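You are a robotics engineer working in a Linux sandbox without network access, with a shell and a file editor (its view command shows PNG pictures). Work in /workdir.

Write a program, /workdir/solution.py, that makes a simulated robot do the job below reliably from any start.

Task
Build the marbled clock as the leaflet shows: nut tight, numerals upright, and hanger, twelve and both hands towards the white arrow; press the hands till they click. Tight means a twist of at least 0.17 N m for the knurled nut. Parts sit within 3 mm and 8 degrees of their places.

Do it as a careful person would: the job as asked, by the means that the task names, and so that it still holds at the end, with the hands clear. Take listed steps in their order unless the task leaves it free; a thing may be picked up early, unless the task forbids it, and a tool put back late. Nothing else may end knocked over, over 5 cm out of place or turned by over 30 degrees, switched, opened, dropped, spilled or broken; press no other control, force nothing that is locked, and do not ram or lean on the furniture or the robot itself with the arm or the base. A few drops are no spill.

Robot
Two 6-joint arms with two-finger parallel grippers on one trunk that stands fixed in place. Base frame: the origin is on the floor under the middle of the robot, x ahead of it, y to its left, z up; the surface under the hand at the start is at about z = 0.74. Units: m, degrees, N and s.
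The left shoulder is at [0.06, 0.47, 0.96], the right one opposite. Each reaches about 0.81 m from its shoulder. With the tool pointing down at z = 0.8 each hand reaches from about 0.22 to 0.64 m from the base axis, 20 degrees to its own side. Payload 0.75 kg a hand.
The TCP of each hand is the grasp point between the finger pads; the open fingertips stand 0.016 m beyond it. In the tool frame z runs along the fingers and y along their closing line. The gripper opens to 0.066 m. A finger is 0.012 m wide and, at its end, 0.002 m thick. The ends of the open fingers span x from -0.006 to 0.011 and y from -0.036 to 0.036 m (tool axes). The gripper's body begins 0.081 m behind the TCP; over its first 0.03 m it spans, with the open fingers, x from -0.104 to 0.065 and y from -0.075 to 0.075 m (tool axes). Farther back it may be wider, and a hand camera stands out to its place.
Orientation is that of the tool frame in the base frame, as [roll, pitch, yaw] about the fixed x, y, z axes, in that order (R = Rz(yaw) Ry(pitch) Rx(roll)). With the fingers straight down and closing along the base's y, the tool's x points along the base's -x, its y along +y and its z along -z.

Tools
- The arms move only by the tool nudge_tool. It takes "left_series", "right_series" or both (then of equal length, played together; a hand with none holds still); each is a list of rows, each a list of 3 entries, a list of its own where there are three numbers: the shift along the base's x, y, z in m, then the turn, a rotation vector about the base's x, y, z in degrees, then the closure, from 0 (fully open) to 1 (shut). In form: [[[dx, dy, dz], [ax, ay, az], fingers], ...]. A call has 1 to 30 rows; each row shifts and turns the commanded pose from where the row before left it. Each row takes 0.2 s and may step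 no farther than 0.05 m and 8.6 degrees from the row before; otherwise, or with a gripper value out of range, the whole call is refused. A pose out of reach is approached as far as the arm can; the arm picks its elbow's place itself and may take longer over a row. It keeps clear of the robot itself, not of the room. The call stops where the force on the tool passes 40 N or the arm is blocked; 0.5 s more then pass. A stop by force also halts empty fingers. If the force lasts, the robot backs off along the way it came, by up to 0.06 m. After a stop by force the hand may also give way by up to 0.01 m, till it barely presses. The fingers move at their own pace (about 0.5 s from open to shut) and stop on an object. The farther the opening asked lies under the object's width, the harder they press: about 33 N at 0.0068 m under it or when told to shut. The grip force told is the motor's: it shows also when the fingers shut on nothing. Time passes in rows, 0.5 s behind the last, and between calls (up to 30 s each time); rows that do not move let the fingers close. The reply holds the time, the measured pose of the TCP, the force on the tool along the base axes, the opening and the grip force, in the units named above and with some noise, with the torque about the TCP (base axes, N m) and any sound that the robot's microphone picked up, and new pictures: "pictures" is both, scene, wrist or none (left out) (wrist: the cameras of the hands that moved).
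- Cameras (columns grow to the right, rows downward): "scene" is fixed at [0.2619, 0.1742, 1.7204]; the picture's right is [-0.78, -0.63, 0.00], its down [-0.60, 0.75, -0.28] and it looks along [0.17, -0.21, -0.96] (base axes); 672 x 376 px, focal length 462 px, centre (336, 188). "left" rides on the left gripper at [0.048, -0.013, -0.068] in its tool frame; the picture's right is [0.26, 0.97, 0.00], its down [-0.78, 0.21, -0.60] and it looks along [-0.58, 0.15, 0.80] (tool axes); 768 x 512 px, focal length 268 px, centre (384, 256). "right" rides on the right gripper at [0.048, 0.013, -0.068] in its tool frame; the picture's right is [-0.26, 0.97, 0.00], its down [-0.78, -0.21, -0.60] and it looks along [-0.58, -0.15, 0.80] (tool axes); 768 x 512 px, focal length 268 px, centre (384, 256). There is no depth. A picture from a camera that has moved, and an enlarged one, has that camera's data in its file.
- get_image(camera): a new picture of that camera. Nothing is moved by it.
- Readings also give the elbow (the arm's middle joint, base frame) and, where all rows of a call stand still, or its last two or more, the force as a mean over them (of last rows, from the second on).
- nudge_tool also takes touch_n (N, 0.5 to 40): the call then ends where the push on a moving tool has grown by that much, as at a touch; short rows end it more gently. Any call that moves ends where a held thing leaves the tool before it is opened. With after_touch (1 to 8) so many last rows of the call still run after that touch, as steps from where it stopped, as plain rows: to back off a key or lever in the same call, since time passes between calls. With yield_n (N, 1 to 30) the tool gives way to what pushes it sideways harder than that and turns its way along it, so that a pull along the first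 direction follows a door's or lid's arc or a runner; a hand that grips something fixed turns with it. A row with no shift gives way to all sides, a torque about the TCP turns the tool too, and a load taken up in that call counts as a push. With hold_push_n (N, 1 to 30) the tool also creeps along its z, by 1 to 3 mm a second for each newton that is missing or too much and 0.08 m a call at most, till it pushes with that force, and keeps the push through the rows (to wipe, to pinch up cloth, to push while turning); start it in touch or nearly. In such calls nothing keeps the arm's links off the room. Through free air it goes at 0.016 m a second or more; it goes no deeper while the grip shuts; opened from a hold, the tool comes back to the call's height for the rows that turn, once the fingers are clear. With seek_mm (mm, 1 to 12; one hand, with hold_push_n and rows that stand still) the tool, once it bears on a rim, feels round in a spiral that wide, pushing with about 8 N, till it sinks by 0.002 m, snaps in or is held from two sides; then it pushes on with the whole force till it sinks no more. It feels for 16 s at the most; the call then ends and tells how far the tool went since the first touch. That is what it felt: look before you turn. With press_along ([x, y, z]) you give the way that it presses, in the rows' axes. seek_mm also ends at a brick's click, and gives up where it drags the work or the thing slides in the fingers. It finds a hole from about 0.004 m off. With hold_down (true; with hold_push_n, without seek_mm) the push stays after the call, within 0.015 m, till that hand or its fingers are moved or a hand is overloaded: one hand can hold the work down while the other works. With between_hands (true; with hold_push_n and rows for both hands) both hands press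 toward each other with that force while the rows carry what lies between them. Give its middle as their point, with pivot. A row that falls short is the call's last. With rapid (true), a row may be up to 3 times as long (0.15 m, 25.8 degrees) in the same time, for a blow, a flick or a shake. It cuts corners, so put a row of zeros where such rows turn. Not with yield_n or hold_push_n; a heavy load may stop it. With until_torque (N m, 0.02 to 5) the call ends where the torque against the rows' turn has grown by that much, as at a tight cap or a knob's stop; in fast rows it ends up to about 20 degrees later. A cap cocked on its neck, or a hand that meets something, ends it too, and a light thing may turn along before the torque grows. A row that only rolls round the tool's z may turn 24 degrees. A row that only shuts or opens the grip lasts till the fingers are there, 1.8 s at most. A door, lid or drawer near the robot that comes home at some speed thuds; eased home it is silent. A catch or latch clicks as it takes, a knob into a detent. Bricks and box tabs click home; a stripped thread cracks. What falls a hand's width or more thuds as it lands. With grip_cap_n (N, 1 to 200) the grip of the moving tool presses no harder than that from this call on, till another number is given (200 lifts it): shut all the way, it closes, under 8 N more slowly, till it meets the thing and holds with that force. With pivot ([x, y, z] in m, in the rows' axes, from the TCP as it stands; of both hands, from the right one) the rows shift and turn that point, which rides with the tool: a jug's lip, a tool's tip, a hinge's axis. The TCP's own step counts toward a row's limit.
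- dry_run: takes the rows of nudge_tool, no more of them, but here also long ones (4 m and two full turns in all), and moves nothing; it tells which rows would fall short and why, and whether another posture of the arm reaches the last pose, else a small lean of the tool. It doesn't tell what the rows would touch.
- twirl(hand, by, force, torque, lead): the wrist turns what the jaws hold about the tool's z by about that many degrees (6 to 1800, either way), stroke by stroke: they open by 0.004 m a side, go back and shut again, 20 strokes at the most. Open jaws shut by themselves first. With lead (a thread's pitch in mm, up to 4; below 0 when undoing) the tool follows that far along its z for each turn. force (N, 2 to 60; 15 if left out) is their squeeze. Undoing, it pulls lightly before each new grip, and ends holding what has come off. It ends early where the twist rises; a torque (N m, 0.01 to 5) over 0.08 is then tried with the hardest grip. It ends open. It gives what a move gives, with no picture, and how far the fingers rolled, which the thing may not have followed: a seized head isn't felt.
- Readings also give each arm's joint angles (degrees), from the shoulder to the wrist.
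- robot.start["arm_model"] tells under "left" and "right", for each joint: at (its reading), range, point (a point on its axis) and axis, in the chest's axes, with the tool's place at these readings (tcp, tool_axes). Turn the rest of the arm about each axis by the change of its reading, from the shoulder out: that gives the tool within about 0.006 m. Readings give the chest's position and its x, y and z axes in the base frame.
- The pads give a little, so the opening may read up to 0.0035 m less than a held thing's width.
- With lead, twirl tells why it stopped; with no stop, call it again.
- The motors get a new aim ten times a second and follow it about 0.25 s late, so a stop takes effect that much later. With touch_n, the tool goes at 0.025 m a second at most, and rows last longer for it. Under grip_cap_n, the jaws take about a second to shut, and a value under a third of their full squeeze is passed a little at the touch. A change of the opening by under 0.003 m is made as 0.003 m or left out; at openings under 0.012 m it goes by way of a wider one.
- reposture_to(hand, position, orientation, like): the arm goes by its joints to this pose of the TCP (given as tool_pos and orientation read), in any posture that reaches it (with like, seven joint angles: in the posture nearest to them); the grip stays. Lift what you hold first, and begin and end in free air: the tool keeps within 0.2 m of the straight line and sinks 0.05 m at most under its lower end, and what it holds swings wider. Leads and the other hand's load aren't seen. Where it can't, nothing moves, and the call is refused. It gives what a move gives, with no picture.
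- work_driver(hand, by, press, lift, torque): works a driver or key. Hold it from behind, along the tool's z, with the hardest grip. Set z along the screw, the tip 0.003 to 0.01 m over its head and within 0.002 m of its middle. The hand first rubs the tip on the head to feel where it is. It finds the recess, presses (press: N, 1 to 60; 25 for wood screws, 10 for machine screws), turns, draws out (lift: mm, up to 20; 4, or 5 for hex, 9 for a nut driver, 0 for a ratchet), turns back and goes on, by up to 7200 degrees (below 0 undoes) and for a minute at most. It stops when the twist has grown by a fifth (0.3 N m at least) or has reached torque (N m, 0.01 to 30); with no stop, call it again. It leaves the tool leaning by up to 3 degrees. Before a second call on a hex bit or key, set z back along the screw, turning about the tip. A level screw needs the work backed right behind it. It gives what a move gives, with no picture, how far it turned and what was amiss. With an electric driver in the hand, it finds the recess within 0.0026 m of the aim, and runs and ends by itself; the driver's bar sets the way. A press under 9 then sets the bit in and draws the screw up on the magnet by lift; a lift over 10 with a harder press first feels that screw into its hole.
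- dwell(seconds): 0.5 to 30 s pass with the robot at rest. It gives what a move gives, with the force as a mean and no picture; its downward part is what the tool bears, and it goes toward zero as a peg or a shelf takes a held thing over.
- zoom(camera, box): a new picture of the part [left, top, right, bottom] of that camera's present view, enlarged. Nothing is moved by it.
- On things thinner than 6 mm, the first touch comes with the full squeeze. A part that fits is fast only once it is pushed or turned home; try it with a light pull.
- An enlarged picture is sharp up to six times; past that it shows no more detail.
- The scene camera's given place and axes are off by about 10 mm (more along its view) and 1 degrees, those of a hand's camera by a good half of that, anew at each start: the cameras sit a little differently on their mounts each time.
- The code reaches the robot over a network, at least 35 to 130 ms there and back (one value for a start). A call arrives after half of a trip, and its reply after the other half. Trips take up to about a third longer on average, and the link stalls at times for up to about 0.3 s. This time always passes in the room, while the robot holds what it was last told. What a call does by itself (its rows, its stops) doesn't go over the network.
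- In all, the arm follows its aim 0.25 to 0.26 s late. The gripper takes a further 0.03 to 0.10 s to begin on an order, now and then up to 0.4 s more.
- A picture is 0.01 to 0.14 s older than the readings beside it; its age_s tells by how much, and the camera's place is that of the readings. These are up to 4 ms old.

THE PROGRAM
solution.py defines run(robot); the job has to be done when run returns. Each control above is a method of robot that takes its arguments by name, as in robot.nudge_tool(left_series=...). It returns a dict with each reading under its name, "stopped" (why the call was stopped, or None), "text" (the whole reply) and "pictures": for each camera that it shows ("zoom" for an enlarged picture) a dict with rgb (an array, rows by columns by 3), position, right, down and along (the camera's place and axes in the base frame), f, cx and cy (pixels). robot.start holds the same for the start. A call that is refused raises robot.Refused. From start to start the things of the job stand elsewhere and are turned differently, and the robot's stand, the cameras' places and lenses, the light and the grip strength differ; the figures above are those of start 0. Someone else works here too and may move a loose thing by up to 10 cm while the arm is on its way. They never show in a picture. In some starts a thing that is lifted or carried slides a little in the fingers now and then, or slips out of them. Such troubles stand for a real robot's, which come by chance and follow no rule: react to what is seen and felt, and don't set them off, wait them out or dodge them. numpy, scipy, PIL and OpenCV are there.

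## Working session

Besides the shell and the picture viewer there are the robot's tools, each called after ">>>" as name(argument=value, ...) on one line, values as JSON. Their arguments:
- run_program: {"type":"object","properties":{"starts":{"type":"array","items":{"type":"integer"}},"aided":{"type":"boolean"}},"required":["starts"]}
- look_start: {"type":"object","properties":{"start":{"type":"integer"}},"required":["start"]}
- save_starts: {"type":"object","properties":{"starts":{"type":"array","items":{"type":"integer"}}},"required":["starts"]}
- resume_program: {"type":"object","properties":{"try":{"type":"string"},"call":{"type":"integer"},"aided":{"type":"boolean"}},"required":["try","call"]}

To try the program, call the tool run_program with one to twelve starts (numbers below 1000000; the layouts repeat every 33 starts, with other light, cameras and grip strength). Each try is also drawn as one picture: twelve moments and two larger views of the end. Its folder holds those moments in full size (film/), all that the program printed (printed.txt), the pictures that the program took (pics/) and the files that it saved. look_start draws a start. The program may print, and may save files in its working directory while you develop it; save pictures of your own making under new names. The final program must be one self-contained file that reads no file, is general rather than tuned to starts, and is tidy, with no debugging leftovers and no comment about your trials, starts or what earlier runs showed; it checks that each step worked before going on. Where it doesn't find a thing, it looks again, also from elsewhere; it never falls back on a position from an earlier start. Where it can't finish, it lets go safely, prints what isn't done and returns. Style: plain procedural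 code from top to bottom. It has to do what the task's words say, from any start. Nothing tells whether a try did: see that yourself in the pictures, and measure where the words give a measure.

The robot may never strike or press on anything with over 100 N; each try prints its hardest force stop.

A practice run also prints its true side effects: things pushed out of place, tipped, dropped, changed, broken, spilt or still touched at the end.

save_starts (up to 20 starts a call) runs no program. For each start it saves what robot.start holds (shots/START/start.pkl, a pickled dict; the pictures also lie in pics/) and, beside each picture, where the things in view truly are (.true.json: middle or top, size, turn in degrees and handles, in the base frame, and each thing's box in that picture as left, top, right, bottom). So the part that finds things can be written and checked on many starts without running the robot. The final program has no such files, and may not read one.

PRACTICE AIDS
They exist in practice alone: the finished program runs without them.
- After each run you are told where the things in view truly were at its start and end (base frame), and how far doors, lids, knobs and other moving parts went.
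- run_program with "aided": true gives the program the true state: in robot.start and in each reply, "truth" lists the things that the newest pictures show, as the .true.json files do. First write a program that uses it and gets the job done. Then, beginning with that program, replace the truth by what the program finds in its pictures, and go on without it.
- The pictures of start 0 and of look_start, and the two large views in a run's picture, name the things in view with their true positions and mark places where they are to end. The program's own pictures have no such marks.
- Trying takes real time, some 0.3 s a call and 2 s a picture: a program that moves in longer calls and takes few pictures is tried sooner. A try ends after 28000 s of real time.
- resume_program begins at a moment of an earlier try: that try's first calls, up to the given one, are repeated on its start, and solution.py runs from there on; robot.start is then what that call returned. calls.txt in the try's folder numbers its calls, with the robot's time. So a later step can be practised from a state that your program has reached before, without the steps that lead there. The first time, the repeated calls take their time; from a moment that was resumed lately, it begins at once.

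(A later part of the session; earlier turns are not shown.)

```bash
cd /workdir && cat src/p3_calib.py
```

```text
# ---------------------------------------------------------------- pictures

def camera_pose(picture):
    """The camera's pose in the base frame, as the picture gives it."""
    axes = np.array([picture['right'], picture['down'], picture['along']]).T
    return frame(Rotation.from_matrix(axes).as_matrix(), np.array(picture['position']) * 1000)


def project(view, points, camera=None):
    """The pixels (whole numbers at their middles) at which a view shows some points."""
    X = apply(inverse(view['camera'] if camera is None else camera), points)
    return X[..., :2] / np.maximum(X[..., 2:], 5.0) * view['f'] + view['centre']


def on_level(view, pixels, z):
    """The points at height z that a view shows at some pixels."""
    pixels = (np.asarray(pixels, float) - view['centre']) / view['f']
    rays = np.concatenate([pixels, np.ones_like(pixels[..., :1])], -1) @ view['camera'][:3, :3].T
    eye = view['camera'][:3, 3]
    return eye + rays * (z - eye[2]) / np.minimum(rays[..., 2:], -0.05)


def sample(image, pixels, outside=0):
    """An image's values at rows of pixels."""
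    pixels = np.asarray(pixels, np.float32)
    flat = pixels.reshape(-1, pixels.shape[-2], 2)
    values = cv2.remap(image, flat[..., 0], flat[..., 1], cv2.INTER_LINEAR, borderValue=(outside,) * 3)
    return values.reshape(pixels.shape[:-1] + image.shape[2:])


def blur(image, sigma):
    return cv2.GaussianBlur(image, (0, 0), sigma)


def paint(mask, pixels, value=1):
    """Fills the convex hull of some pixels."""
    corners = np.round(np.clip(pixels, -20000, 20000) * 16).astype(np.int32)
    cv2.fillConvexPoly(mask, cv2.convexHull(corners), value, shift=4)


def grown(mask, radius):
    disc = cv2.getStructuringElement(cv2.MORPH_ELLIPSE, (2 * radius + 1, 2 * radius + 1))
    return cv2.dilate(mask.astype(np.uint8), disc) > 0


def make_view(picture, camera, gains=1.0):
    return {'rgb': np.minimum(picture['rgb'] * gains, 255).astype(np.float32), 'f': picture['f'], 'camera': camera,
            'centre': np.array([picture['cx'], picture['cy']]) - 0.5,
            'hidden': np.zeros(picture['rgb'].shape[:2], np.uint8)}


def hide_fingers(view, hand):
    """Marks the part of a hand's view that its own fingers cover."""
    view['hidden'][:] = 0
    for side in (1, -1):
        hull = finger_hull(ARM[hand]['opening'], side, 75)
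        hull[4:] += [[dx, side * dy, 0] for dx in (-3, 3) for dy in (-2, 2)]
        root = (FINGER_ROOT + [0, ARM[hand]['opening'] / 2, 0]) * [1, side, 1]
        for part in (hull, root):
            paint(view['hidden'], project(view, part, ARM[hand]['mount']))
    view['hidden'] = grown(view['hidden'], int(view['f'] / 110)).astype(np.uint8)


def snap(hand, box=None):
    """A new picture of a hand's camera, or an enlarged part of one, placed by the arm's calibration."""
    arm = ARM[hand]
    if box is None:
        reply = STATE['robot'].get_image(camera=hand)
    else:
        reply = STATE['robot'].zoom(camera=hand, box=box)
    listen(reply)
    picture = reply['pictures'][hand if box is None else 'zoom']
    if arm['link'] is None:   # from here on, the pictures tell how far the arm creeps
        arm['link'] = inverse(camera_pose(picture)) @ arm['read']
    arm['q'] = backward(hand, camera_pose(picture) @ arm['link'])
    view = make_view(picture, tool(hand) @ arm['mount'], arm['gains'])
    view.update(hand=hand, q=arm['q'], held=arm['holds'])
    hide_fingers(view, hand)
    keep(view, reply)  #DEV
    return view


def ramp(x, zero, one):
    return np.clip((x - zero) / (one - zero), 0, 1)


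def chroma(rgb):
    """The logarithms of red and of blue over green; shade doesn't change them."""
    logs = np.log(rgb + 8)
    return logs[..., 0] - logs[..., 1], logs[..., 2] - logs[..., 1]


def greenness(rgb):
    """1 on the board, 0 on whatever is grey, brown or blue."""
    red, blue = chroma(rgb)
    return ramp(red + blue, -0.14, -0.26) * ramp(red, 0.05, 0.0) * ramp(blue, -0.02, -0.07)


def blueness(rgb):
    return np.clip(((rgb[..., 2] - rgb[..., 0]) / (rgb.sum(-1) + 30) - 0.04) / 0.04, 0, 1) * (rgb[..., 2] > rgb[..., 1])


def darkness(rgb):
    return np.clip((105 - rgb.max(-1)) / 30, 0, 1)


# ---------------------------------------------------------------- fitting models to pictures

def solve_pose(misfit, x, prior, scale, rounds=3):
    """Robust Gauss-Newton steps for a small vector with a prior about zero.

    Gives the vector and the information that the misfits hold about it.
    """
    for _ in range(rounds):
        r = misfit(x)
        J = np.array([(misfit(x + 0.02 * e) - r) / 0.02 for e in np.eye(len(x))]).T
        weights = 1 / (1 + (r / scale) ** 2) / (2 * scale) ** 2
        information = J.T @ (J * weights[:, None])
        x = x - np.linalg.solve(information + prior, J.T @ (r * weights) + prior @ x)
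    return x, information


def match_regions(image, known, pixels_for, wanted, x, prior, sigmas):
    """Shifts a model until a 0..1 image has the wanted values at its points, from blurred to sharp."""
    for sigma in sigmas:
        weight = blur(known.astype(np.float32), sigma)
        soft = blur((image * known).astype(np.float32), sigma) / np.maximum(weight, 0.02)
        for _ in range(3):
            seen = sample(weight, pixels_for(x)) > 0.6
            x, _ = solve_pose(lambda v: (sample(soft, pixels_for(v)) - wanted(sigma, x))[seen], x, prior, 0.3, 1)
    return x


def search_edges(view, pixels, normals, reach, image=None):
    """Looks along the normals for the strongest edge, or for the steepest fall of a 0..1 image.

    Gives the edges' pixels and which of them were found.
    """
    offsets = np.arange(-reach - 2.5, reach + 2.6, 0.5)
    lines = pixels[:, None] + offsets[:, None] * normals[:, None]
    if image is None:
        strength = norm(ndimage.gaussian_filter1d(sample(view['rgb'], lines), 1.0, axis=1, order=1)) / 4
    else:
        strength = -ndimage.gaussian_filter1d(sample(image, lines), 1.6, axis=1, order=1) / 0.05
    strength *= 1 - 0.3 * (offsets / offsets[0]) ** 2
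    strength[sample(view['hidden'], lines, 1) > 0] = 0
    strength[:, :4] = strength[:, -4:] = 0
    best = np.clip(strength.argmax(1), 1, len(offsets) - 2)
    a, b, c = (strength[np.arange(len(best)), best + k] for k in (-1, 0, 1))
    offset = offsets[best] + 0.25 * np.clip((a - c) / np.minimum(a - 2 * b + c, -1e-6), -2, 2)
    return pixels + offset[:, None] * normals, (b > 1) & (a > 0) & (c > 0)


def outline(view, hulls, camera, spacing=3.0):
    """Points on the outline of some convex bodies as a camera sees them, and the outward normals there."""
    shadows = [project(view, hull, camera).astype(np.float32) for hull in hulls]
    orders = [cv2.convexHull(shadow, returnPoints=False).ravel() for shadow in shadows]
    points, normals = [], []
    for hull, shadow, order in zip(hulls, shadows, orders):
        closed = np.r_[order, order[0]]
        sides = np.diff(shadow[closed], axis=0)
        ends = np.r_[0, np.cumsum(norm(sides) + 1e-6)]
        along = np.arange(spacing / 2, ends[-1], max(spacing, ends[-1] / 150))
        k = np.searchsorted(ends, along) - 1
        t = ((along - ends[k]) / (ends[k + 1] - ends[k]))[:, None]
        X = hull[closed[k]] * (1 - t) + hull[closed[k + 1]] * t
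        n = np.c_[sides[k, 1], -sides[k, 0]] / (norm(sides[k])[:, None] + 1e-6)
        beside = project(view, X, camera) + 1.5 * n
        free = np.ones(len(X), bool)
        for other, other_order in zip(shadows, orders):
            if other is not shadow:
                corners = other[other_order]
                e = np.roll(corners, -1, 0) - corners
                out = ((beside[:, None] - corners) * np.c_[e[:, 1], -e[:, 0]]).sum(-1) / (norm(e) + 1e-6)
                free &= out.max(1) > 0.5
        points.append(X[free])
        normals.append(n[free])
    return np.vstack(points), np.vstack(normals)


# ---------------------------------------------------------------- the board and the arms' calibration

TABLE, BOARD, RACK_TOP, POST_TOP, SHAFT_TOP = 740.0, 752.0, 762.1, 773.1, 807.0
FACE_RADIUS, FACE_THICKNESS, FACE_TOP, SOCKET_RADIUS, SOCKET_HALF = 80.0, 8.0, 782.0, 62.0, 4.2


def rim(corners, spacing, hole=False):
    """Points along the upper edge of a level polygon, each with the direction of the open side."""
    points, outward = [], []
    for a, b in zip(corners, np.roll(corners, -1, 0)):
        count = max(1, int(norm(b - a) / spacing))
        for t in (np.arange(count) + 1) / (count + 1):
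            points.append(a + (b - a) * t)
            outward.append(np.cross(b - a, [0, 0, -1 if hole else 1]) / norm(b - a))
    return np.hstack([points, outward])


def round_rim(radius, z, count, x=0.0, y=0.0, hole=False):
    return np.hstack([ring(radius, z, count, x, y), ring(-1 if hole else 1, 0, count)])


BOARD_RIM = rim(rectangle(-159.5, 159.5, -299.5, 299.5, BOARD), 9)
RACK_RIMS = np.vstack(
    [rim(rectangle(6, 34, -283, -123, RACK_TOP), 6)]
    + [rim(rectangle(15.3, 24.7, -144.7 - 42 * i, -135.3 - 42 * i, RACK_TOP), 3, True) for i in range(4)])
CRADLE_RIMS = np.vstack(
    [[p for p in rim(rectangle(-45, 45, -45, 45, 764.5), 4) if abs(p[:2]).min() < 34]]
    + [round_rim(8, POST_TOP, 16, x, y) for x in (-46.7, 46.7) for y in (-46.7, 46.7)])
FACE_RIM = round_rim(FACE_RADIUS, 0, 120)
SOCKET_RIMS = np.vstack([rim(apply(turn(2, a) @ shift(SOCKET_RADIUS, 0, 0), rectangle(
    -SOCKET_HALF, SOCKET_HALF, -SOCKET_HALF, SOCKET_HALF, 0)), 2, True) for a in (0, 90, 180, 270)])

# The spread of an arm's errors: stand, joints, tool, and the rest that changes from pose to pose.
ERROR_SPREAD = np.array([25] * 2 + [5] + [0.3] * 3 + [2.5] * 6 + [0.7] * 3 + [0.6] * 3 + [0.5] * 3 + [0.15] * 3)


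def moved_rims(rims, T):
    return np.hstack([apply(T, rims[:, :3]), rims[:, 3:] @ T[:3, :3].T])


def rim_normals(view, rims, camera):
    ahead = rims[:, :3] + 0.1 * np.cross(rims[:, 3:], [0, 0, 1])
    along = project(view, ahead, camera) - project(view, rims[:, :3], camera)
    return np.c_[along[:, 1], -along[:, 0]] / (norm(along)[:, None] + 1e-9)


def rim_edges(view, rims, camera, reach, image=None):
    """Finds the rims that a camera sees clear of their own side walls: points, pixels and normals."""
    X, outward = rims[:, :3], rims[:, 3:]
    pixels, normals = project(view, X, camera), rim_normals(view, rims, camera)
    sight = camera[:3, 3] - X
    wall = (sight * outward).sum(1) / sight[:, 2] ** 2 * 8 * view['f']
    edges, found = search_edges(view, pixels, normals, reach, image)
    found &= ((wall < 0) | (wall > reach + 2.5) | (image is not None)) & (sight @ camera[:3, 2] < -20)
    return X[found], edges[found], normals[found]


def fixed_edges(view, camera, reach):
    """Finds the edges whose places on the board are known at this stage."""
    fixtures = RACK_RIMS if STATE['face_on'] else np.vstack([RACK_RIMS, CRADLE_RIMS])
    found = (rim_edges(view, BOARD_RIM, camera, reach, (view['rgb'][..., 1] - view['rgb'][..., 0]) / 30),
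             rim_edges(view, fixtures, camera, reach))
    return [np.vstack(both) for both in zip(*found)]


def match_board(view, camera_for, prior, sigmas):
    """Lays the board roughly over the green of a picture."""
    xs, ys = np.arange(-220, 221, 8.0), np.arange(-360, 361, 8.0)
    X = np.stack(np.broadcast_arrays(xs[:, None], ys[None, :], BOARD), -1)
    x, y = X[..., 0], X[..., 1]
    green = (abs(x) < 160) & (abs(y) < 300) & (np.maximum(abs(x), abs(y)) > 48)
    green &= (abs(x - 20) > 14) | (abs(y + 203) > 80)
    known = (view['hidden'] == 0) & (darkness(view['rgb']) < 0.5)

    def wanted(sigma, v):
        eye = camera_for(v)[:3, 3]
        face = eye + (np.array([0, 205, 786]) - eye) * (eye[2] - BOARD) / (eye[2] - 786)
        model = green & (np.hypot(x - face[0], y - face[1]) > FACE_RADIUS * (eye[2] - BOARD) / (eye[2] - 786))
        return blur(model.astype(np.float32), sigma * (eye[2] - BOARD) / view['f'] / 8)

    return match_regions(greenness(view['rgb']), known, lambda v: project(view, X, camera_for(v)), wanted,
                         np.zeros(len(prior)), prior, sigmas)


def find_board(pictures):
    """Places the green board roughly, from what all cameras show of the table."""
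    xs, ys = np.arange(0, 900, 10.0), np.arange(-700, 800, 10.0)
    X = vector(xs[None, :], ys[:, None], BOARD)
    votes = np.zeros(X.shape[:2], np.float32)
    for camera, picture in pictures.items():
        view = make_view(picture, camera_pose(picture))
        rgb = blur(view['rgb'], 1.5)
        vote = (2 * greenness(rgb) - 1) * (1 - darkness(rgb)) * (1 - blueness(rgb))
        votes += sample(vote, project(view, X)) * (1.0 if camera == 'scene' else 0.3)
    choices = []
    for angle in np.arange(-20, 21, 1.0):
        x, y, _ = np.moveaxis(apply(turn(2, -angle), X[35:116, 15:76] - X[75, 45]), -1, 0)
        beyond = np.maximum(abs(x) - 160, abs(y) - 300)
        pattern = np.clip(-beyond / 10, -1, 1) * (beyond < 50)
        scores = cv2.filter2D(votes, -1, pattern.astype(np.float32), borderType=cv2.BORDER_CONSTANT)
        choices.append((scores.max(), angle, X.reshape(-1, 3)[scores.argmax()]))
    score, angle, middle = max(choices, key=lambda choice: choice[0])
    note('board', score, angle, middle)  #DEV
    STATE['board_from_base'] = inverse(shift(*middle[:2], 0) @ turn(2, angle))
    return score > 900


def calibrate_mount(hand):
    """Finds where a hand's camera truly sits, from the outline of the fingers before it."""
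    arm = ARM[hand]
    view = snap(hand)
    view['hidden'][:] = 0
    dark = darkness(view['rgb'])
    hulls = [finger_hull(arm['opening'], side) for side in (1, -1)]
    long_hulls = [finger_hull(arm['opening'], side, 40) for side in (1, -1)]
    model, near = np.zeros(dark.shape, np.float32), np.zeros(dark.shape, np.uint8)
    for hull, long_hull in zip(hulls, long_hulls):
        paint(model, project(view, long_hull, arm['given_mount']))
        paint(near, project(view, hull[:4], arm['given_mount']))
    rows, columns = np.nonzero(grown(near, 45)[::3, ::3])
    pixels = np.c_[columns, rows][None] * 3.0
    rays = np.concatenate([(pixels - view['centre']) / view['f'], np.ones((1, len(rows), 1))], -1)
    X = apply(arm['given_mount'], rays * apply(inverse(arm['given_mount']), TIP)[2])
    prior = np.diag(1 / np.array([6, 6, 6, 0.3, 0.3, 0.3]) ** 2)

    def mount_for(v):
        return arm['given_mount'] @ twist(np.r_[v, np.zeros(6 - len(v))])

    v = match_regions(dark, np.ones(dark.shape, bool), lambda v: project(view, X, mount_for(v)),
                      lambda sigma, v: sample(blur(model, sigma), pixels), np.zeros(3), prior[:3, :3], (20, 10, 4))
    v = np.r_[v, 0, 0, 0]
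    for reach in (6, 3, 2):
        points, normals = outline(view, hulls, mount_for(v))
        end = points[:, 2] > -4
        points, normals = points[end], normals[end]
        edges, found = search_edges(view, project(view, points, mount_for(v)), normals, reach,
                                    -view['rgb'].mean(-1) / 100)

        def misfit(v):
            return ((project(view, points, mount_for(v)) - edges) * normals).sum(1)[found]

        v, _ = solve_pose(misfit, v, prior, reach / 6)
    note('mount', hand, v, found.mean(), np.median(abs(misfit(v))))  #DEV
    if (abs(misfit(v)) < 0.7).sum() < 0.6 * len(points):
        return False
    arm['mount'] = mount_for(v)
    return True


def balance_colours(view):
    """Sets a camera's gains so that the board has its own green and the table is grey."""
    pixels = project(view, vector(np.arange(-150, 151, 6)[None], np.arange(-290, 100, 6)[:, None], BOARD))
    colours = sample(blur(view['rgb'], 1), pixels)
    red, blue = (np.median(c) for c in chroma(colours[greenness(colours) > 0.5]))
    gains = ARM[view['hand']]['gains'] * np.exp([-0.155 - red, 0, -0.17 - blue])
    ARM[view['hand']]['gains'] = gains / gains.min()


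def look(hand):
    """Takes a picture and refines the arm's calibration by the board's edges in it."""
    view = snap(hand)
    calibrate(view)
    return view


def board_may_have_slid(distance):
    """Widens both arms' doubt of where the board lies."""
    for arm in ARM.values():
        arm['P'][:6, :6] += np.diag([distance, distance, 0, 0, 0, distance / 8]) ** 2


def place_camera(view, expected, prior, v, reaches):
    """Shifts a camera till the board's edges lie over those in its view.

    Gives how many edges then agree, their share, the shift and the information about it.
    """
    for reach in reaches:
        X, edges, normals = fixed_edges(view, expected @ twist(v), reach)
        if len(X) < 25:
            return 0, 0.0, v, None

        def misfit(v):
            return ((project(view, X, expected @ twist(v)) - edges) * normals).sum(1)

        v, information = solve_pose(misfit, v, prior, reach / 5)
    good = abs(misfit(v)) < 0.6
    return good.sum(), good.mean(), v, information


def calibrate(view, lost=False):
    """One step of a Kalman filter over an arm's errors; gives whether the picture fitted.

    Where it doesn't, the filter may have lost its way, and is tried again with its first doubts.
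    """
    hand, q = view['hand'], view['q']
    arm = ARM[hand]
    fading = np.ones(24)
    fading[18:] = np.exp(-norm((q - arm['seen_at']) / [8, 8, 8, 20, 20, 30]) - 0.1)
    x = arm['x'] * fading
    P = arm['P'] * np.outer(fading, fading) + np.diag(ERROR_SPREAD ** 2 * (1 - fading ** 2 + 0.5 * lost))

    def offset(x):
        return untwist(inverse(expected) @ tool_at(hand, q, x) @ arm['mount'])

    def jacobian(x):
        return np.array([(offset(x + 0.05 * e) - offset(x)) / 0.05 for e in np.eye(24)]).T

    expected = tool_at(hand, q, x) @ arm['mount']
    J = jacobian(x)
    spread = J @ P @ J.T
    prior = np.linalg.inv(spread)
    doubt = np.sqrt(np.trace(spread[3:, 3:]) + np.trace(spread[:3, :3]) / 9)
    starts = [np.zeros(6)] + [match_board(view, lambda v: expected @ twist(v), prior, sigmas)
                              for sigmas in ((24, 12, 6, 3), (8, 4)) if doubt > 1.2]
    count, share, v, information = max((place_camera(view, expected, prior, v, (8, 5, 3, 2) if doubt > 0.8 else (4, 2.5, 2))
                                        for v in starts), key=lambda fit: fit[0])
    note('calib', hand, count, share, v, v @ prior @ v, doubt, lost)  #DEV
    if share < 0.6 or doubt > 1.5 and (count < 100 or share < 0.7):
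        return not lost and calibrate(view, lost=True)
    measured = v + np.linalg.solve(information + 1e-6 * prior, prior @ v)
    noise = np.linalg.inv(information / 2 + 1e-6 * prior) + np.diag([0.1] * 3 + [0.04] * 3) ** 2
    new = x
    for _ in range(3):
        J = jacobian(new)
        gain = P @ J.T @ np.linalg.inv(J @ P @ J.T + noise)
        new = x + gain @ (measured - offset(new) - J @ (x - new))
    arm['x'], arm['P'], arm['seen_at'] = new, P - gain @ J @ P, q
    arm['errors'] = arm_errors(hand, new)
    view['camera'] = tool_at(hand, q) @ arm['mount']
    return True


def wake_up(robot):
    """Reads the start, finds the board and parks both arms."""
    STATE.clear()
    WORLD.clear()
    STATE.update(robot=robot, face_on=False, board_from_base=np.eye(4), leaflet=(shift(185, 0, TABLE), 330),
                 clicked=set(), handling=None, random=np.random.default_rng(0))
    for hand in SIDE:
        ARM[hand] = {'x': np.zeros(24), 'P': np.diag(ERROR_SPREAD ** 2), 'seen_at': np.zeros(6), 'asked': WIDEST,
                     'parked': False, 'slack': np.zeros(6), 'lag': np.zeros(6), 'holds': None, 'gains': 1.0}
    read(robot.start)
    for hand, arm in ARM.items():
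        assume_command(hand, arm['q'], False)
        arm['given_mount'] = arm['mount'] = inverse(arm['read']) @ camera_pose(robot.start['pictures'][hand])
        arm['errors'] = arm_errors(hand, arm['x'])
        arm['lens'] = {'f': robot.start['pictures'][hand]['f'], 'centre': np.array([383.5, 255.5])}
    for hand in SIDE:
        park(hand)
    found = find_board(robot.start['pictures']) or find_board(
        {camera: robot.get_image(camera=camera)['pictures'][camera] for camera in ('scene', 'left', 'right')})
    for hand, arm in ARM.items():
        arm['errors'] = arm_errors(hand, arm['x'])
    return found
```

```bash
cd /workdir && cat src/p4_models.py src/p5_see.py
```

```text
# ---------------------------------------------------------------- the parts, and what stands in the way

def prism(corners, low, high):
    """A convex body whose outline is mirrored about its x axis."""
    return np.array([[x, side * y, z] for z in (low, high) for x, y in corners for side in (1, -1)], float)


def drum(radius, low, high, count=48, x=0.0, y=0.0):
    return np.vstack([ring(radius, low, count, x, y), ring(radius, high, count, x, y)])


def part(kind, colour, radius, half, bodies, holes=()):
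    """A part's origin is the middle of what the fingers take: so wide in radius and so high in half."""
    core = np.array([14.0 if kind == 'plate' else 0, 0, 0])
    skin = np.vstack([body.mean(0) + (body[::max(1, len(body) // 12)] - body.mean(0)) * share
                      for body in (bodies[:1] if kind == 'peg' else bodies) for share in (0.4, 0.85)])
    return {'kind': kind, 'colour': colour, 'radius': radius, 'half': half, 'bodies': bodies, 'holes': holes,
            'core': core, 'skin': skin}


def peg(colour):
    head = np.vstack([drum(10.5, -4.5, 3.7), ring(9.7, 4.5, 48)])
    stem = np.vstack([prism([(-4, 4), (4, 4)], -10, -4.5), rectangle(-2.5, 2.5, -2.5, 2.5, -11.5)])
    return part('peg', colour, 10.5, 4.5, [head, stem])


def pointer(colour, half, blade, holes):
    tail = [(-16, 3), (-5, 3)]
    return part('pointer', colour, 8.5, half,
                [drum(8.5, -half, half), prism(tail, -half, 2 - half), prism(blade, -half, 2 - half)], holes)


PARTS = {
    'hanger': part('plate', 'steel', 13, 1, [prism([(-13, 9), (-9, 13), (26, 13), (41, 7)], -1, 1)],
                   [(0, 4.6), (33, 3.2)]),
    'washer': part('ring', 'red', 15, 1.5, [drum(15, -1.5, 1.5)], [(0, 4.3)]),
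    'nut': part('ring', 'brass', 12.3, 4.5, [drum(12.5, -4.5, 4.5, 12)], [(0, 4.2)]),
    'twelve': peg('red'), 'three': peg('yellow'), 'six': peg('green'), 'nine': peg('orange'),
    'hour': pointer('black', 4, [(5, 3.5), (28, 5), (40, 0)], [(0, 2.7)]),
    'minute': pointer('white', 5.5, [(5, 2.45), (40.6, 3.5), (58, 0)], []),
    'face': part('face', 'blue', FACE_RADIUS, 4, [drum(FACE_RADIUS, -FACE_THICKNESS, 0)]),
}
PEGS = {'twelve': 0, 'three': -90, 'six': 180, 'nine': 90}   # the bearings of their sockets

FIXTURES = (
    [rectangle(-160, 160, -300, 300, BOARD), rectangle(-45, 45, -45, 45, 765), rectangle(-28, 28, -28, 28, 769),
     ring(4, 794), ring(2.6, SHAFT_TOP), rectangle(6, 34, -284, -123, 762), ring(37, 782, 24, 0, 205),
     rectangle(85, 125, -142, -128, 760), rectangle(98, 112, -207, -193, 760),
     rectangle(-145, 105, -560, -335, 790), rectangle(138, 450, -600, -338, 826), rectangle(-300, 400, 325, 640, 810)]
    + [ring(8, POST_TOP, 12, x, y) for x in (-46.5, 46.5) for y in (-46.5, 46.5)])
MAP_CORNER = np.array([-450, -650])
LEAFLET_LEAN = 0.36


def bodies_at(name, T):
    return [apply(T, body) for body in PARTS[name]['bodies']]


def height_map(without=()):
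    """The height of whatever stands on the table, mm by mm."""
    heights = np.full((1300, 1000), TABLE, np.float32)
    bodies = FIXTURES + [body for name, T in WORLD.items() if name not in without for body in bodies_at(name, T)]
    foot, half = STATE['leaflet']
    bodies += [apply(foot, rectangle(LEAFLET_LEAN * h, 250, -half, half, h + 5)) for h in range(0, 265, 5)]
    for body in sorted(bodies, key=lambda body: body[:, 2].max()):
        paint(heights, body[:, :2] - MAP_CORNER, body[:, 2].max())
    return heights


def widened(heights, radius):
    return cv2.dilate(heights, cv2.getStructuringElement(cv2.MORPH_ELLIPSE, (2 * radius + 1, 2 * radius + 1)))


def height_under(heights, points):
    column, row = np.moveaxis(np.round(points[..., :2] - MAP_CORNER).astype(int), -1, 0)
    return heights[np.clip(row, 0, heights.shape[0] - 1), np.clip(column, 0, heights.shape[1] - 1)]


# ---------------------------------------------------------------- choosing poses of the tool

# Points on the gripper's body: its rail, the block on its back, the camera and the wrist.
GRIPPER = np.array([[x, y, z] for xs, ys, z in (
    ((-28, 4, 36), range(-75, 76, 25), -81), ((-28, 36), (-75, 75), -120), ((-80, -55), (-25, 0, 25), -81),
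    ((-104,), (-25, 0, 25), -90), ((-104,), (-25, 25), -125), ((48,), (-22, 22), -62), ((68,), (-22, 22), -75),
    ((-45, 45), (-45, 45), -200)) for x in xs for y in ys], float)


def finger_points(shut, wide):
    """Points on the fingers' ends all the way between two openings, and on their roots."""
    ends = [[x, side * y, 16 - d] for d in (0, 3, 7, 12, 18, 26) for side in (1, -1)
            for x in np.linspace(-1.5 - 0.344 * d, 8.43 + 0.196 * d, 3)
            for y in (shut / 2 + 1, wide / 2 + 1.59 + 0.449 * d)]
    roots = [(np.minimum(FINGER_ROOT, 42) + [0, wide / 2, 0]) * [1, side, 1] for side in (1, -1)]
    return np.array(ends), np.vstack(roots)


def effort(hand, T):
    """How badly some tool poses suit an arm: stretched it aims poorly; out of its reach this is infinite."""
    q = joints_for(hand, T)
    margin = np.minimum(q - JOINT_LOW, JOINT_HIGH - q)[..., [0, 3, 4, 5]].min(-1)
    elbow = q[..., 2] + min(0, ARM[hand]['x'][8])
    corners = apply(forward(hand, q), np.vstack([GRIPPER, TIP]))
    off_stand = np.maximum(corners[..., 0] - 192, corners[..., 2] - 851).min(-1) > 0
    off_shoulder = norm(corners[..., :2] - SHOULDER[hand][:2]).min(-1) > 190
    cost = (np.maximum(70 - elbow, 0) / 22) ** 2 + (np.maximum(14 - margin, 0) / 10) ** 2
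    cost += np.maximum(q[..., 1] - 65, 0) ** 2 / 3
    within = (margin > 3) & (elbow > 30) & (q[..., 2] < 150) & (q[..., 1] > -95) & (q[..., 1] < 70)
    return np.where(within & off_stand & off_shoulder, cost, np.inf)


def viewpoints(point, height, sideways=(0,), hands=tuple(SIDE), heading=None):
    """An arm and its poses, side by side with the fingertips at a height, for looking down at a point."""
    headings, leans = (a.ravel() for a in np.meshgrid(np.arange(0, 360, 10.0), (20, 30, 40, 50)))
    back = (height - 690) * (0.31 + (leans - 30) / 64)
    T = np.array([shift(*point[:2], height) @ turn(2, headings) @ pinch(vector(-back, y, 0), 0, leans)
                  for y in sideways])
    clear = (apply(T, GRIPPER)[..., 2] - height_under(height_map(), apply(T, GRIPPER))).min(-1) > 30
    choices = []
    for hand in hands:
        cost = np.where(clear, effort(hand, T), np.inf).max(0) + ((leans - 30) / 15) ** 2 + 0.7 * ARM[hand]['parked']
        if heading is None:
            cost += abs(joints_for(hand, T[0]) - ARM[hand]['q']).max(-1) / 150
        else:
            cost += abs(wrap(headings - heading)) / 30
        choices.append((cost.min(), hand, T[:, cost.argmin()]))
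    cost, hand, poses = min(choices, key=lambda choice: choice[0])
    return hand, list(poses) if np.isfinite(cost) else []


def calibrate_arm(hand):
    """Finds the camera's seat on the hand, then the arm's errors from a few views of the board."""
    use(hand)
    side = SIDE[hand]

    def visit(x, y, height, heading):
        for T in viewpoints((x, y * side), height, hands=[hand], heading=heading * side)[1]:
            travel(hand, T)

    for place in ((-50, -100, 900, 0), (100, -100, 880, 40), (-60, -230, 880, -40), (100, 60, 880, 0)):
        visit(*place)
        if calibrate_mount(hand):
            break
    fitted = 0
    for place in 2 * ((-20, -60, 990, 0), (0, -80, 980, 45), (0, -40, 900, 90), (30, 0, 860, -20), (0, 0, 960, -30)):
        visit(*place)
        view = snap(hand)
        if calibrate(view):
            fitted += 1
            if fitted == 1:
                balance_colours(view)
        if fitted == 4:
            return True
    return False


def zoom_on(hand, points):
    """An enlarged picture of some points, as the hand's camera sees them now."""
    pixels = project(dict(ARM[hand]['lens'], camera=tool(hand) @ ARM[hand]['mount']), points)
    low, high = pixels.min(0), pixels.max(0)
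    k = np.clip(((high - low) / [3, 2]).max() * 1.25 + 6, 43, 255)
    middle = np.clip((low + high) / 2, [1.5 * k, k], [768 - 1.5 * k, 512 - k])
    return snap(hand, [int(v) for v in np.r_[middle - [1.5 * k, k], middle + [1.5 * k, k]]])


# ---------------------------------------------------------------- seeing the small parts

# Per colour: the range of its hue (the bearing of its chroma) and its least strength.
HUES = {'red': (-25, 15, 0.5), 'green': (-135, -108, 0.4), 'yellow': (-102, -62, 0.36), 'orange': (-98, -58, 0.3),
        'brass': (-112, -62, 0.36), 'wood': (-62, -42, 0.33)}
ARROW = np.array([[91, -14, BOARD], [91, 14, BOARD], [121, 0, BOARD]])


def hue_mask(rgb, colour):
    tint = vector(*chroma(rgb))
    low, high, least = HUES[colour]
    mask = (bearing(tint) > low) & (bearing(tint) < high) & (norm(tint) > least)
    return mask | (rgb[..., :2].min(-1) > 250) if colour == 'brass' else mask


def grey_mask(view, rgb, colour):
    """Where a view is grey, and lighter or darker than the board or the table about it."""
    red, blue = chroma(rgb)
    grey = (red > -0.085) & (red < 0.09) & (blue > -0.2) & (blue < 0.16) & (view['hidden'] == 0)
    x, y, _ = np.moveaxis(on_level(view, vector(*np.indices(grey.shape)[::-1]), BOARD), -1, 0)
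    on_board = (abs(x) < 159.5) & (abs(y) < 299.5)
    table = ~on_board & grey & (x > -195) & (x < 230) & (abs(y) < 330)
    light, green = rgb[..., 1], on_board & (greenness(rgb) > 0.5)
    board_light = np.percentile(light[green], 70) if green.sum() > 500 else 150
    sigma = 20 * view['f'] / (view['camera'][2, 3] - BOARD) / 8
    around = [cv2.resize(blur(np.float32(a[::8, ::8]), sigma), grey.shape[::-1]) for a in (light * table, table)]
    table_light = (around[0] + 0.01 * board_light) / (around[1] + 0.008)
    if colour == 'black':
        dark = (rgb.max(-1) < 0.33 * board_light) & (red < 0.15)
        return dark | grey & np.where(on_board, light < board_light, light < 0.6 * table_light)
    least = 0.55 * board_light
    return grey & np.where(on_board, light > least, light > np.minimum(1.1 * table_light, 250))


def colour_mask(view, name):
    """1 where a view has a part's colour, 0 where it hasn't, and a half where that can't be told."""
    rgb, colour = blur(view['rgb'], 0.8), PARTS[name]['colour']
    mask = hue_mask(rgb, colour) if colour in HUES else grey_mask(view, rgb, colour)
    unknown = view['hidden'].copy()
    if colour in ('white', 'steel', 'brass') and not view['held']:
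        paint(unknown, project(view, ARROW))
    mask = ndimage.binary_fill_holes(mask & (unknown == 0))
    return np.where(unknown > 0, 0.5, mask).astype(np.float32)


def pixels_per_mm(view, point):
    return view['f'] / apply(inverse(view['camera']), point)[2]


def face_rims(name, eye):
    """The edges of the flat side that a part turns to an eye, which is given in the part's frame."""
    part = PARTS[name]
    z = np.sign(eye[2]) * part['half']
    rims = [round_rim(radius, z, 16, x, hole=True) for x, radius in part['holes']]
    if part['kind'] != 'plate':
        rims.append(round_rim(part['radius'] - (0.8 if part['kind'] == 'peg' and z > 0 else 0), z, 48))
    return np.vstack(rims) if abs(eye[2]) > 0.3 * norm(eye) else np.zeros((0, 6))


def from_face(points):
    """How far some points are from the face's axis."""
    return norm((points - WORLD['face'][:3, 3])[..., :2])


def part_edges(view, name, T, reach, mask=None):
    """Finds a part's edges within so many mm of a pose: by its outline in a mask, or else all of them by contrast.

    Gives the points in the part's frame, the edges' pixels, their normals and which were found.
    """
    camera, bodies = inverse(T) @ view['camera'], PARTS[name]['bodies']
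    scale = pixels_per_mm(view, T[:3, 3])
    points, normals = outline(view, bodies, camera, scale)
    if PARTS[name]['kind'] == 'peg':
        points, normals = points[points[:, 2] > -4.51], normals[points[:, 2] > -4.51]
    rims = face_rims(name, camera[:3, 3])
    if mask is None and len(rims):
        points, normals = np.vstack([points, rims[:, :3]]), np.vstack([normals, rim_normals(view, rims, camera)])
    pixels = project(view, points, camera)
    seen = sample(view['hidden'] if mask is None else np.uint8(mask == 0.5), pixels[None], 1)[0] == 0
    if 'face' in WORLD and T[2, 3] < WORLD['face'][2, 3] - 14:
        seen &= from_face(on_level(view, pixels, WORLD['face'][2, 3] - 4)) > FACE_RADIUS + 3
    if seen.sum() < 8:
        return points[:0], pixels[:0], normals[:0], seen[:0]
    edges, found = search_edges(view, pixels[seen], normals[seen], max(reach * scale, 1.5), mask)
    return points[seen], edges, normals[seen], found


def fit_part(name, views, guess, spread, reaches, masks=None, axes=np.eye(4), start=None):
    """Lays a part's edges over those in some views. Gives its pose and the share of edges that agree.

    The spread tells how far the guess may be off along and about the axes.
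    """
    prior = np.diag(1 / np.asarray(spread, float) ** 2)
    about = frame(axes[:3, :3], guess[:3, 3])
    rest = inverse(about) @ guess
    v = np.zeros(6) if start is None else untwist(inverse(about) @ start @ inverse(rest))
    scales = [pixels_per_mm(view, guess[:3, 3]) for view in views]
    if min(scales) < 0:
        return guess, 0.0
    for reach in reaches:
        matches = [part_edges(view, name, about @ twist(v) @ rest, reach, mask)
                   for view, mask in zip(views, masks or [None] * len(views))]

        def misfit(v):
            T = about @ twist(v) @ rest
            return np.concatenate([((project(view, apply(T, points)) - edges) * normals).sum(1)[found] / scale
                                   for view, scale, (points, edges, normals, found) in zip(views, scales, matches)])

        v, _ = solve_pose(misfit, v, prior, reach / 3, 2)
    count = sum(len(match[0]) for match in matches)
    return about @ twist(v) @ rest, (abs(misfit(v)) < reaches[-1] / 2).sum() / max(count, 30 * len(views))


def under_face(points):
    """Whether any of some points lie under the face, or nearly so."""
    if 'face' not in WORLD:
        return False
    return from_face(points).min() < FACE_RADIUS + 4 and points[..., 2].min() < WORLD['face'][2, 3] - 14


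def gap_under(name, T, heights):
    """How far a part is from resting on what is under it; on the clock and on the face that can't be told."""
    points = np.vstack(bodies_at(name, T) + [T[:3, 3] - [0, 0, PARTS[name]['half']]])
    if norm(T[:2, 3]) < 30 or 'face' in WORLD and from_face(T[:3, 3]) < FACE_RADIUS and not under_face(points):
        return 0.0
    return (points[:, 2] - height_under(heights, points)).min()


def attitudes(name):
    """Ways in which a part might lie, each with all its turns about the vertical that must be told apart."""
    kind, yaws = PARTS[name]['kind'], turn(2, np.arange(0, 360, 4.0))
    if kind == 'plate':
        return [yaws]
    if kind == 'pointer':
        return [yaws @ turn(1, 8 * abs(np.sin(np.radians(roll)))) @ turn(0, roll) for roll in range(0, 360, 45)]
    return [turn(2, [yaw]) @ turn(1, tilt) for tilt, step in ((0, 360), (22, 60), (43, 30), (66, 30), (88, 24))
            for yaw in range(0, 360, step)]


def stem_evidence(views, T):
    """From -1 to 1: whether a peg's stem shows where this pose puts it in sight."""
    votes = []
    for view in views:
        eye = apply(inverse(T), view['camera'][:3, 3])
        colours = sample(view['rgb'], project(view, apply(T, rectangle(-2, 2, -2, 2, -10)))[None])
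        votes.append((2 * hue_mask(colours, 'wood').mean() - 1) * (eye[2] < 0.3 * norm(eye)))
    return np.mean(votes)


def squared(T):
    """The pose made level or upright, where it is nearly so."""
    axis = np.cross(T[:3, 2], [0, 0, 1]) + 1e-9
    excess = (slope(T[:3, 2]) + 45) % 90 - 45
    return frame((twist(np.r_[0, 0, 0, axis / norm(axis) * excess * (abs(excess) < 13)]) @ T)[:3, :3], T[:3, 3])


def search_part(name, views, around):
    """Finds how a part lies near a place, in views from two sides. Gives its pose and a score, 0 if it isn't there."""
    part, heights = PARTS[name], height_map(WORLD)
    masks = [colour_mask(view, name) for view in views]
    coarse, fine = ([blur(mask, sigma * pixels_per_mm(view, around)) for view, mask in zip(views, masks)]
                    for sigma in (0.5 * part['radius'], 1.0))

    def cover(images, points):
        return sum(sample(image, project(view, points)) for view, image in zip(views, images))

    steps = np.arange(-26, 27, 1.0)
    grid = around * [1, 1, 0] + vector(steps[:, None, None], steps[:, None], np.arange(742, 805, 1.0))
    core = grid.reshape(-1, 3)[cover(coarse, grid).argmax()]
    places = shift(*(core + 3 * np.array(list(itertools.product((0, -1, 1), repeat=3)))).T)
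    skin = part['skin']
    rough = []
    for turns in attitudes(name):
        guesses = (places[:, None] @ turns @ shift(*-part['core'])).reshape(-1, 4, 4)
        guess = guesses[cover(fine, apply(guesses, skin)).mean(-1).argmax()]
        rough.append(fit_part(name, views, guess, [6, 6, 6, 2, 2, 4], (4, 2.5, 1.5), masks))
    tries = []
    for T, outline_share in rough[:1] + sorted(rough[1:], key=lambda fit: -fit[1])[:7]:
        for T in [T, T @ turn(0, 180)] if part['kind'] == 'peg' else [T]:
            T, share = fit_part(name, views, T, [2, 2, 2, 6, 6, 6], FINE)
            stem = stem_evidence(views, T) if part['kind'] == 'peg' else 0
            afloat = max(abs(gap_under(name, T, heights)) - 2, 0)
            tries.append((share + 0.5 * outline_share + 0.2 * stem - 0.03 * afloat, share, outline_share, T))
    score, share, outline_share, T = max(tries, key=lambda entry: entry[0])
    gap = gap_under(name, squared(T), heights)
    resting = raised(squared(T), -gap * (abs(gap) < 9))
    poses, shares = zip(*(fit_part(name, [view], resting, [3, 3, 0.1, 0.1, 0.1, 4], (4, 2.5) + FINE) for view in views))
    if np.mean(shares) > share - 0.1 and norm(poses[0][:3, 3] - poses[1][:3, 3]) < 4:
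        T = poses[0] @ twist(untwist(inverse(poses[0]) @ poses[1]) / 2)
        score += max(0, np.mean(shares) - share) / 2
    note('search', name, T[:3, 3], 'tilt', slope(T[:3, 2]), 'outline', outline_share, 'share', share, 'gap', gap, np.mean(shares), score)  #DEV
    return T, score * (score > 0.75 and share > 0.4 and outline_share > 0.5)


# The pegs' numerals in cells of 0.5 mm; the middle of the head lies under the ninth row.
NUMERALS = dict(zip(PEGS, zip(*(row.split() for row in """
......++.........+++++.... .....++++..... .....++++..... .....+++......
....####+.......#######+.. ...########... ....######+... ...+######+...
..+######......#########+. ..##########.. ...########+.. ..#########...
.+#######.....####+.+####. .+###...+###.. ..####..+###.. ..###+..####..
.###+####.....###+...+###. .+##+....###+. ..###....++... .+###....###..
.++..####.....+++....+###. .........###.. .+##+......... .###+....###+.
.....####............####. ........+###.. .###+..++..... .###+....+###.
.....####...........+###+. .....++####... .###+#####+... .####....####.
.....####..........+####.. .....####+.... .##########+.. .+###+..+####.
.....####.........+####... .....######... .####+..+###.. ..###########.
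.....####........+####.... ........+###.. .###+....###+. ...######+###.
.....####.......#####..... .........+##+. .###+....+##+. ....++++.+##+.
.....####......+###+...... ..++.....+###. .+##+....+##+. .........###+.
.....####.....+###+....... .###+....####. .+###....###+. ..+++....###..
.....####.....####+++++++. .+###+..+###+. ..###+..+###.. ..###+..###+..
.###########+.###########+ ..##########.. ..+########+.. ..#########...
.###########+.###########+ ...+#######... ...+######+... ...#######....
.+++++++++++..+++++++++++. .....++++..... ......+++..... .....+++......
.......................... .............. .............. ..............
.......................... .............. .............. ..............
.......................... .............. +++++++++++++. +++++++++++++.
.......................... .............. ############## ##############
.......................... .............. ############## ##############
""".strip().splitlines()))))


def read_numeral(name, views, T):
    """Turns a peg's pose about its axis until its x points up the numeral. Gives that and how well it matches."""
    views = [view for view in views if slope(apply(inverse(T), view['camera'][:3, 3]) - [0, 0, 4.5]) < 68]
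    if not views:
        return T, 0.0
    images = [np.log(blur(view['rgb'][..., 1], 0.3 * pixels_per_mm(view, T[:3, 3])) + 10) for view in views]
    steps = 8.75 - 0.5 * np.arange(36)
    grid = vector(steps[:, None], steps, 4.5)
    inside = norm(grid[..., :2]) < 8.8
    x, y, _ = grid[inside].T
    shades = np.linalg.qr(np.array([x ** i * y ** j for i in range(4) for j in range(4 - i)]).T)[0]

    def detail(values):
        values = values - values @ shades @ shades.T
        return values / (norm(values)[..., None] + 1e-6)

    cells = np.array([['.+#'.index(c) for c in row.center(36, '.')] for row in NUMERALS[name]], np.float32)
    ink = detail(blur(np.pad(cells, ((9, 4), (0, 0))), 0.7)[inside])

    def match(turns):
        points = apply(T @ shift(*np.indices((5, 5)).reshape(2, -1, 1) * 0.4 - 0.8, 0) @ turn(2, turns), grid[inside])
        return np.mean([abs(detail(sample(image, project(view, points))) @ ink).max(0)
                        for view, image in zip(views, images)], 0)

    turns = np.arange(0, 360, 6.0)
    turns = turns[match(turns).argmax()] + np.arange(-5, 5.1, 0.5)
    scores = match(turns)
    return T @ turn(2, turns[scores.argmax()]), scores.max()
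```

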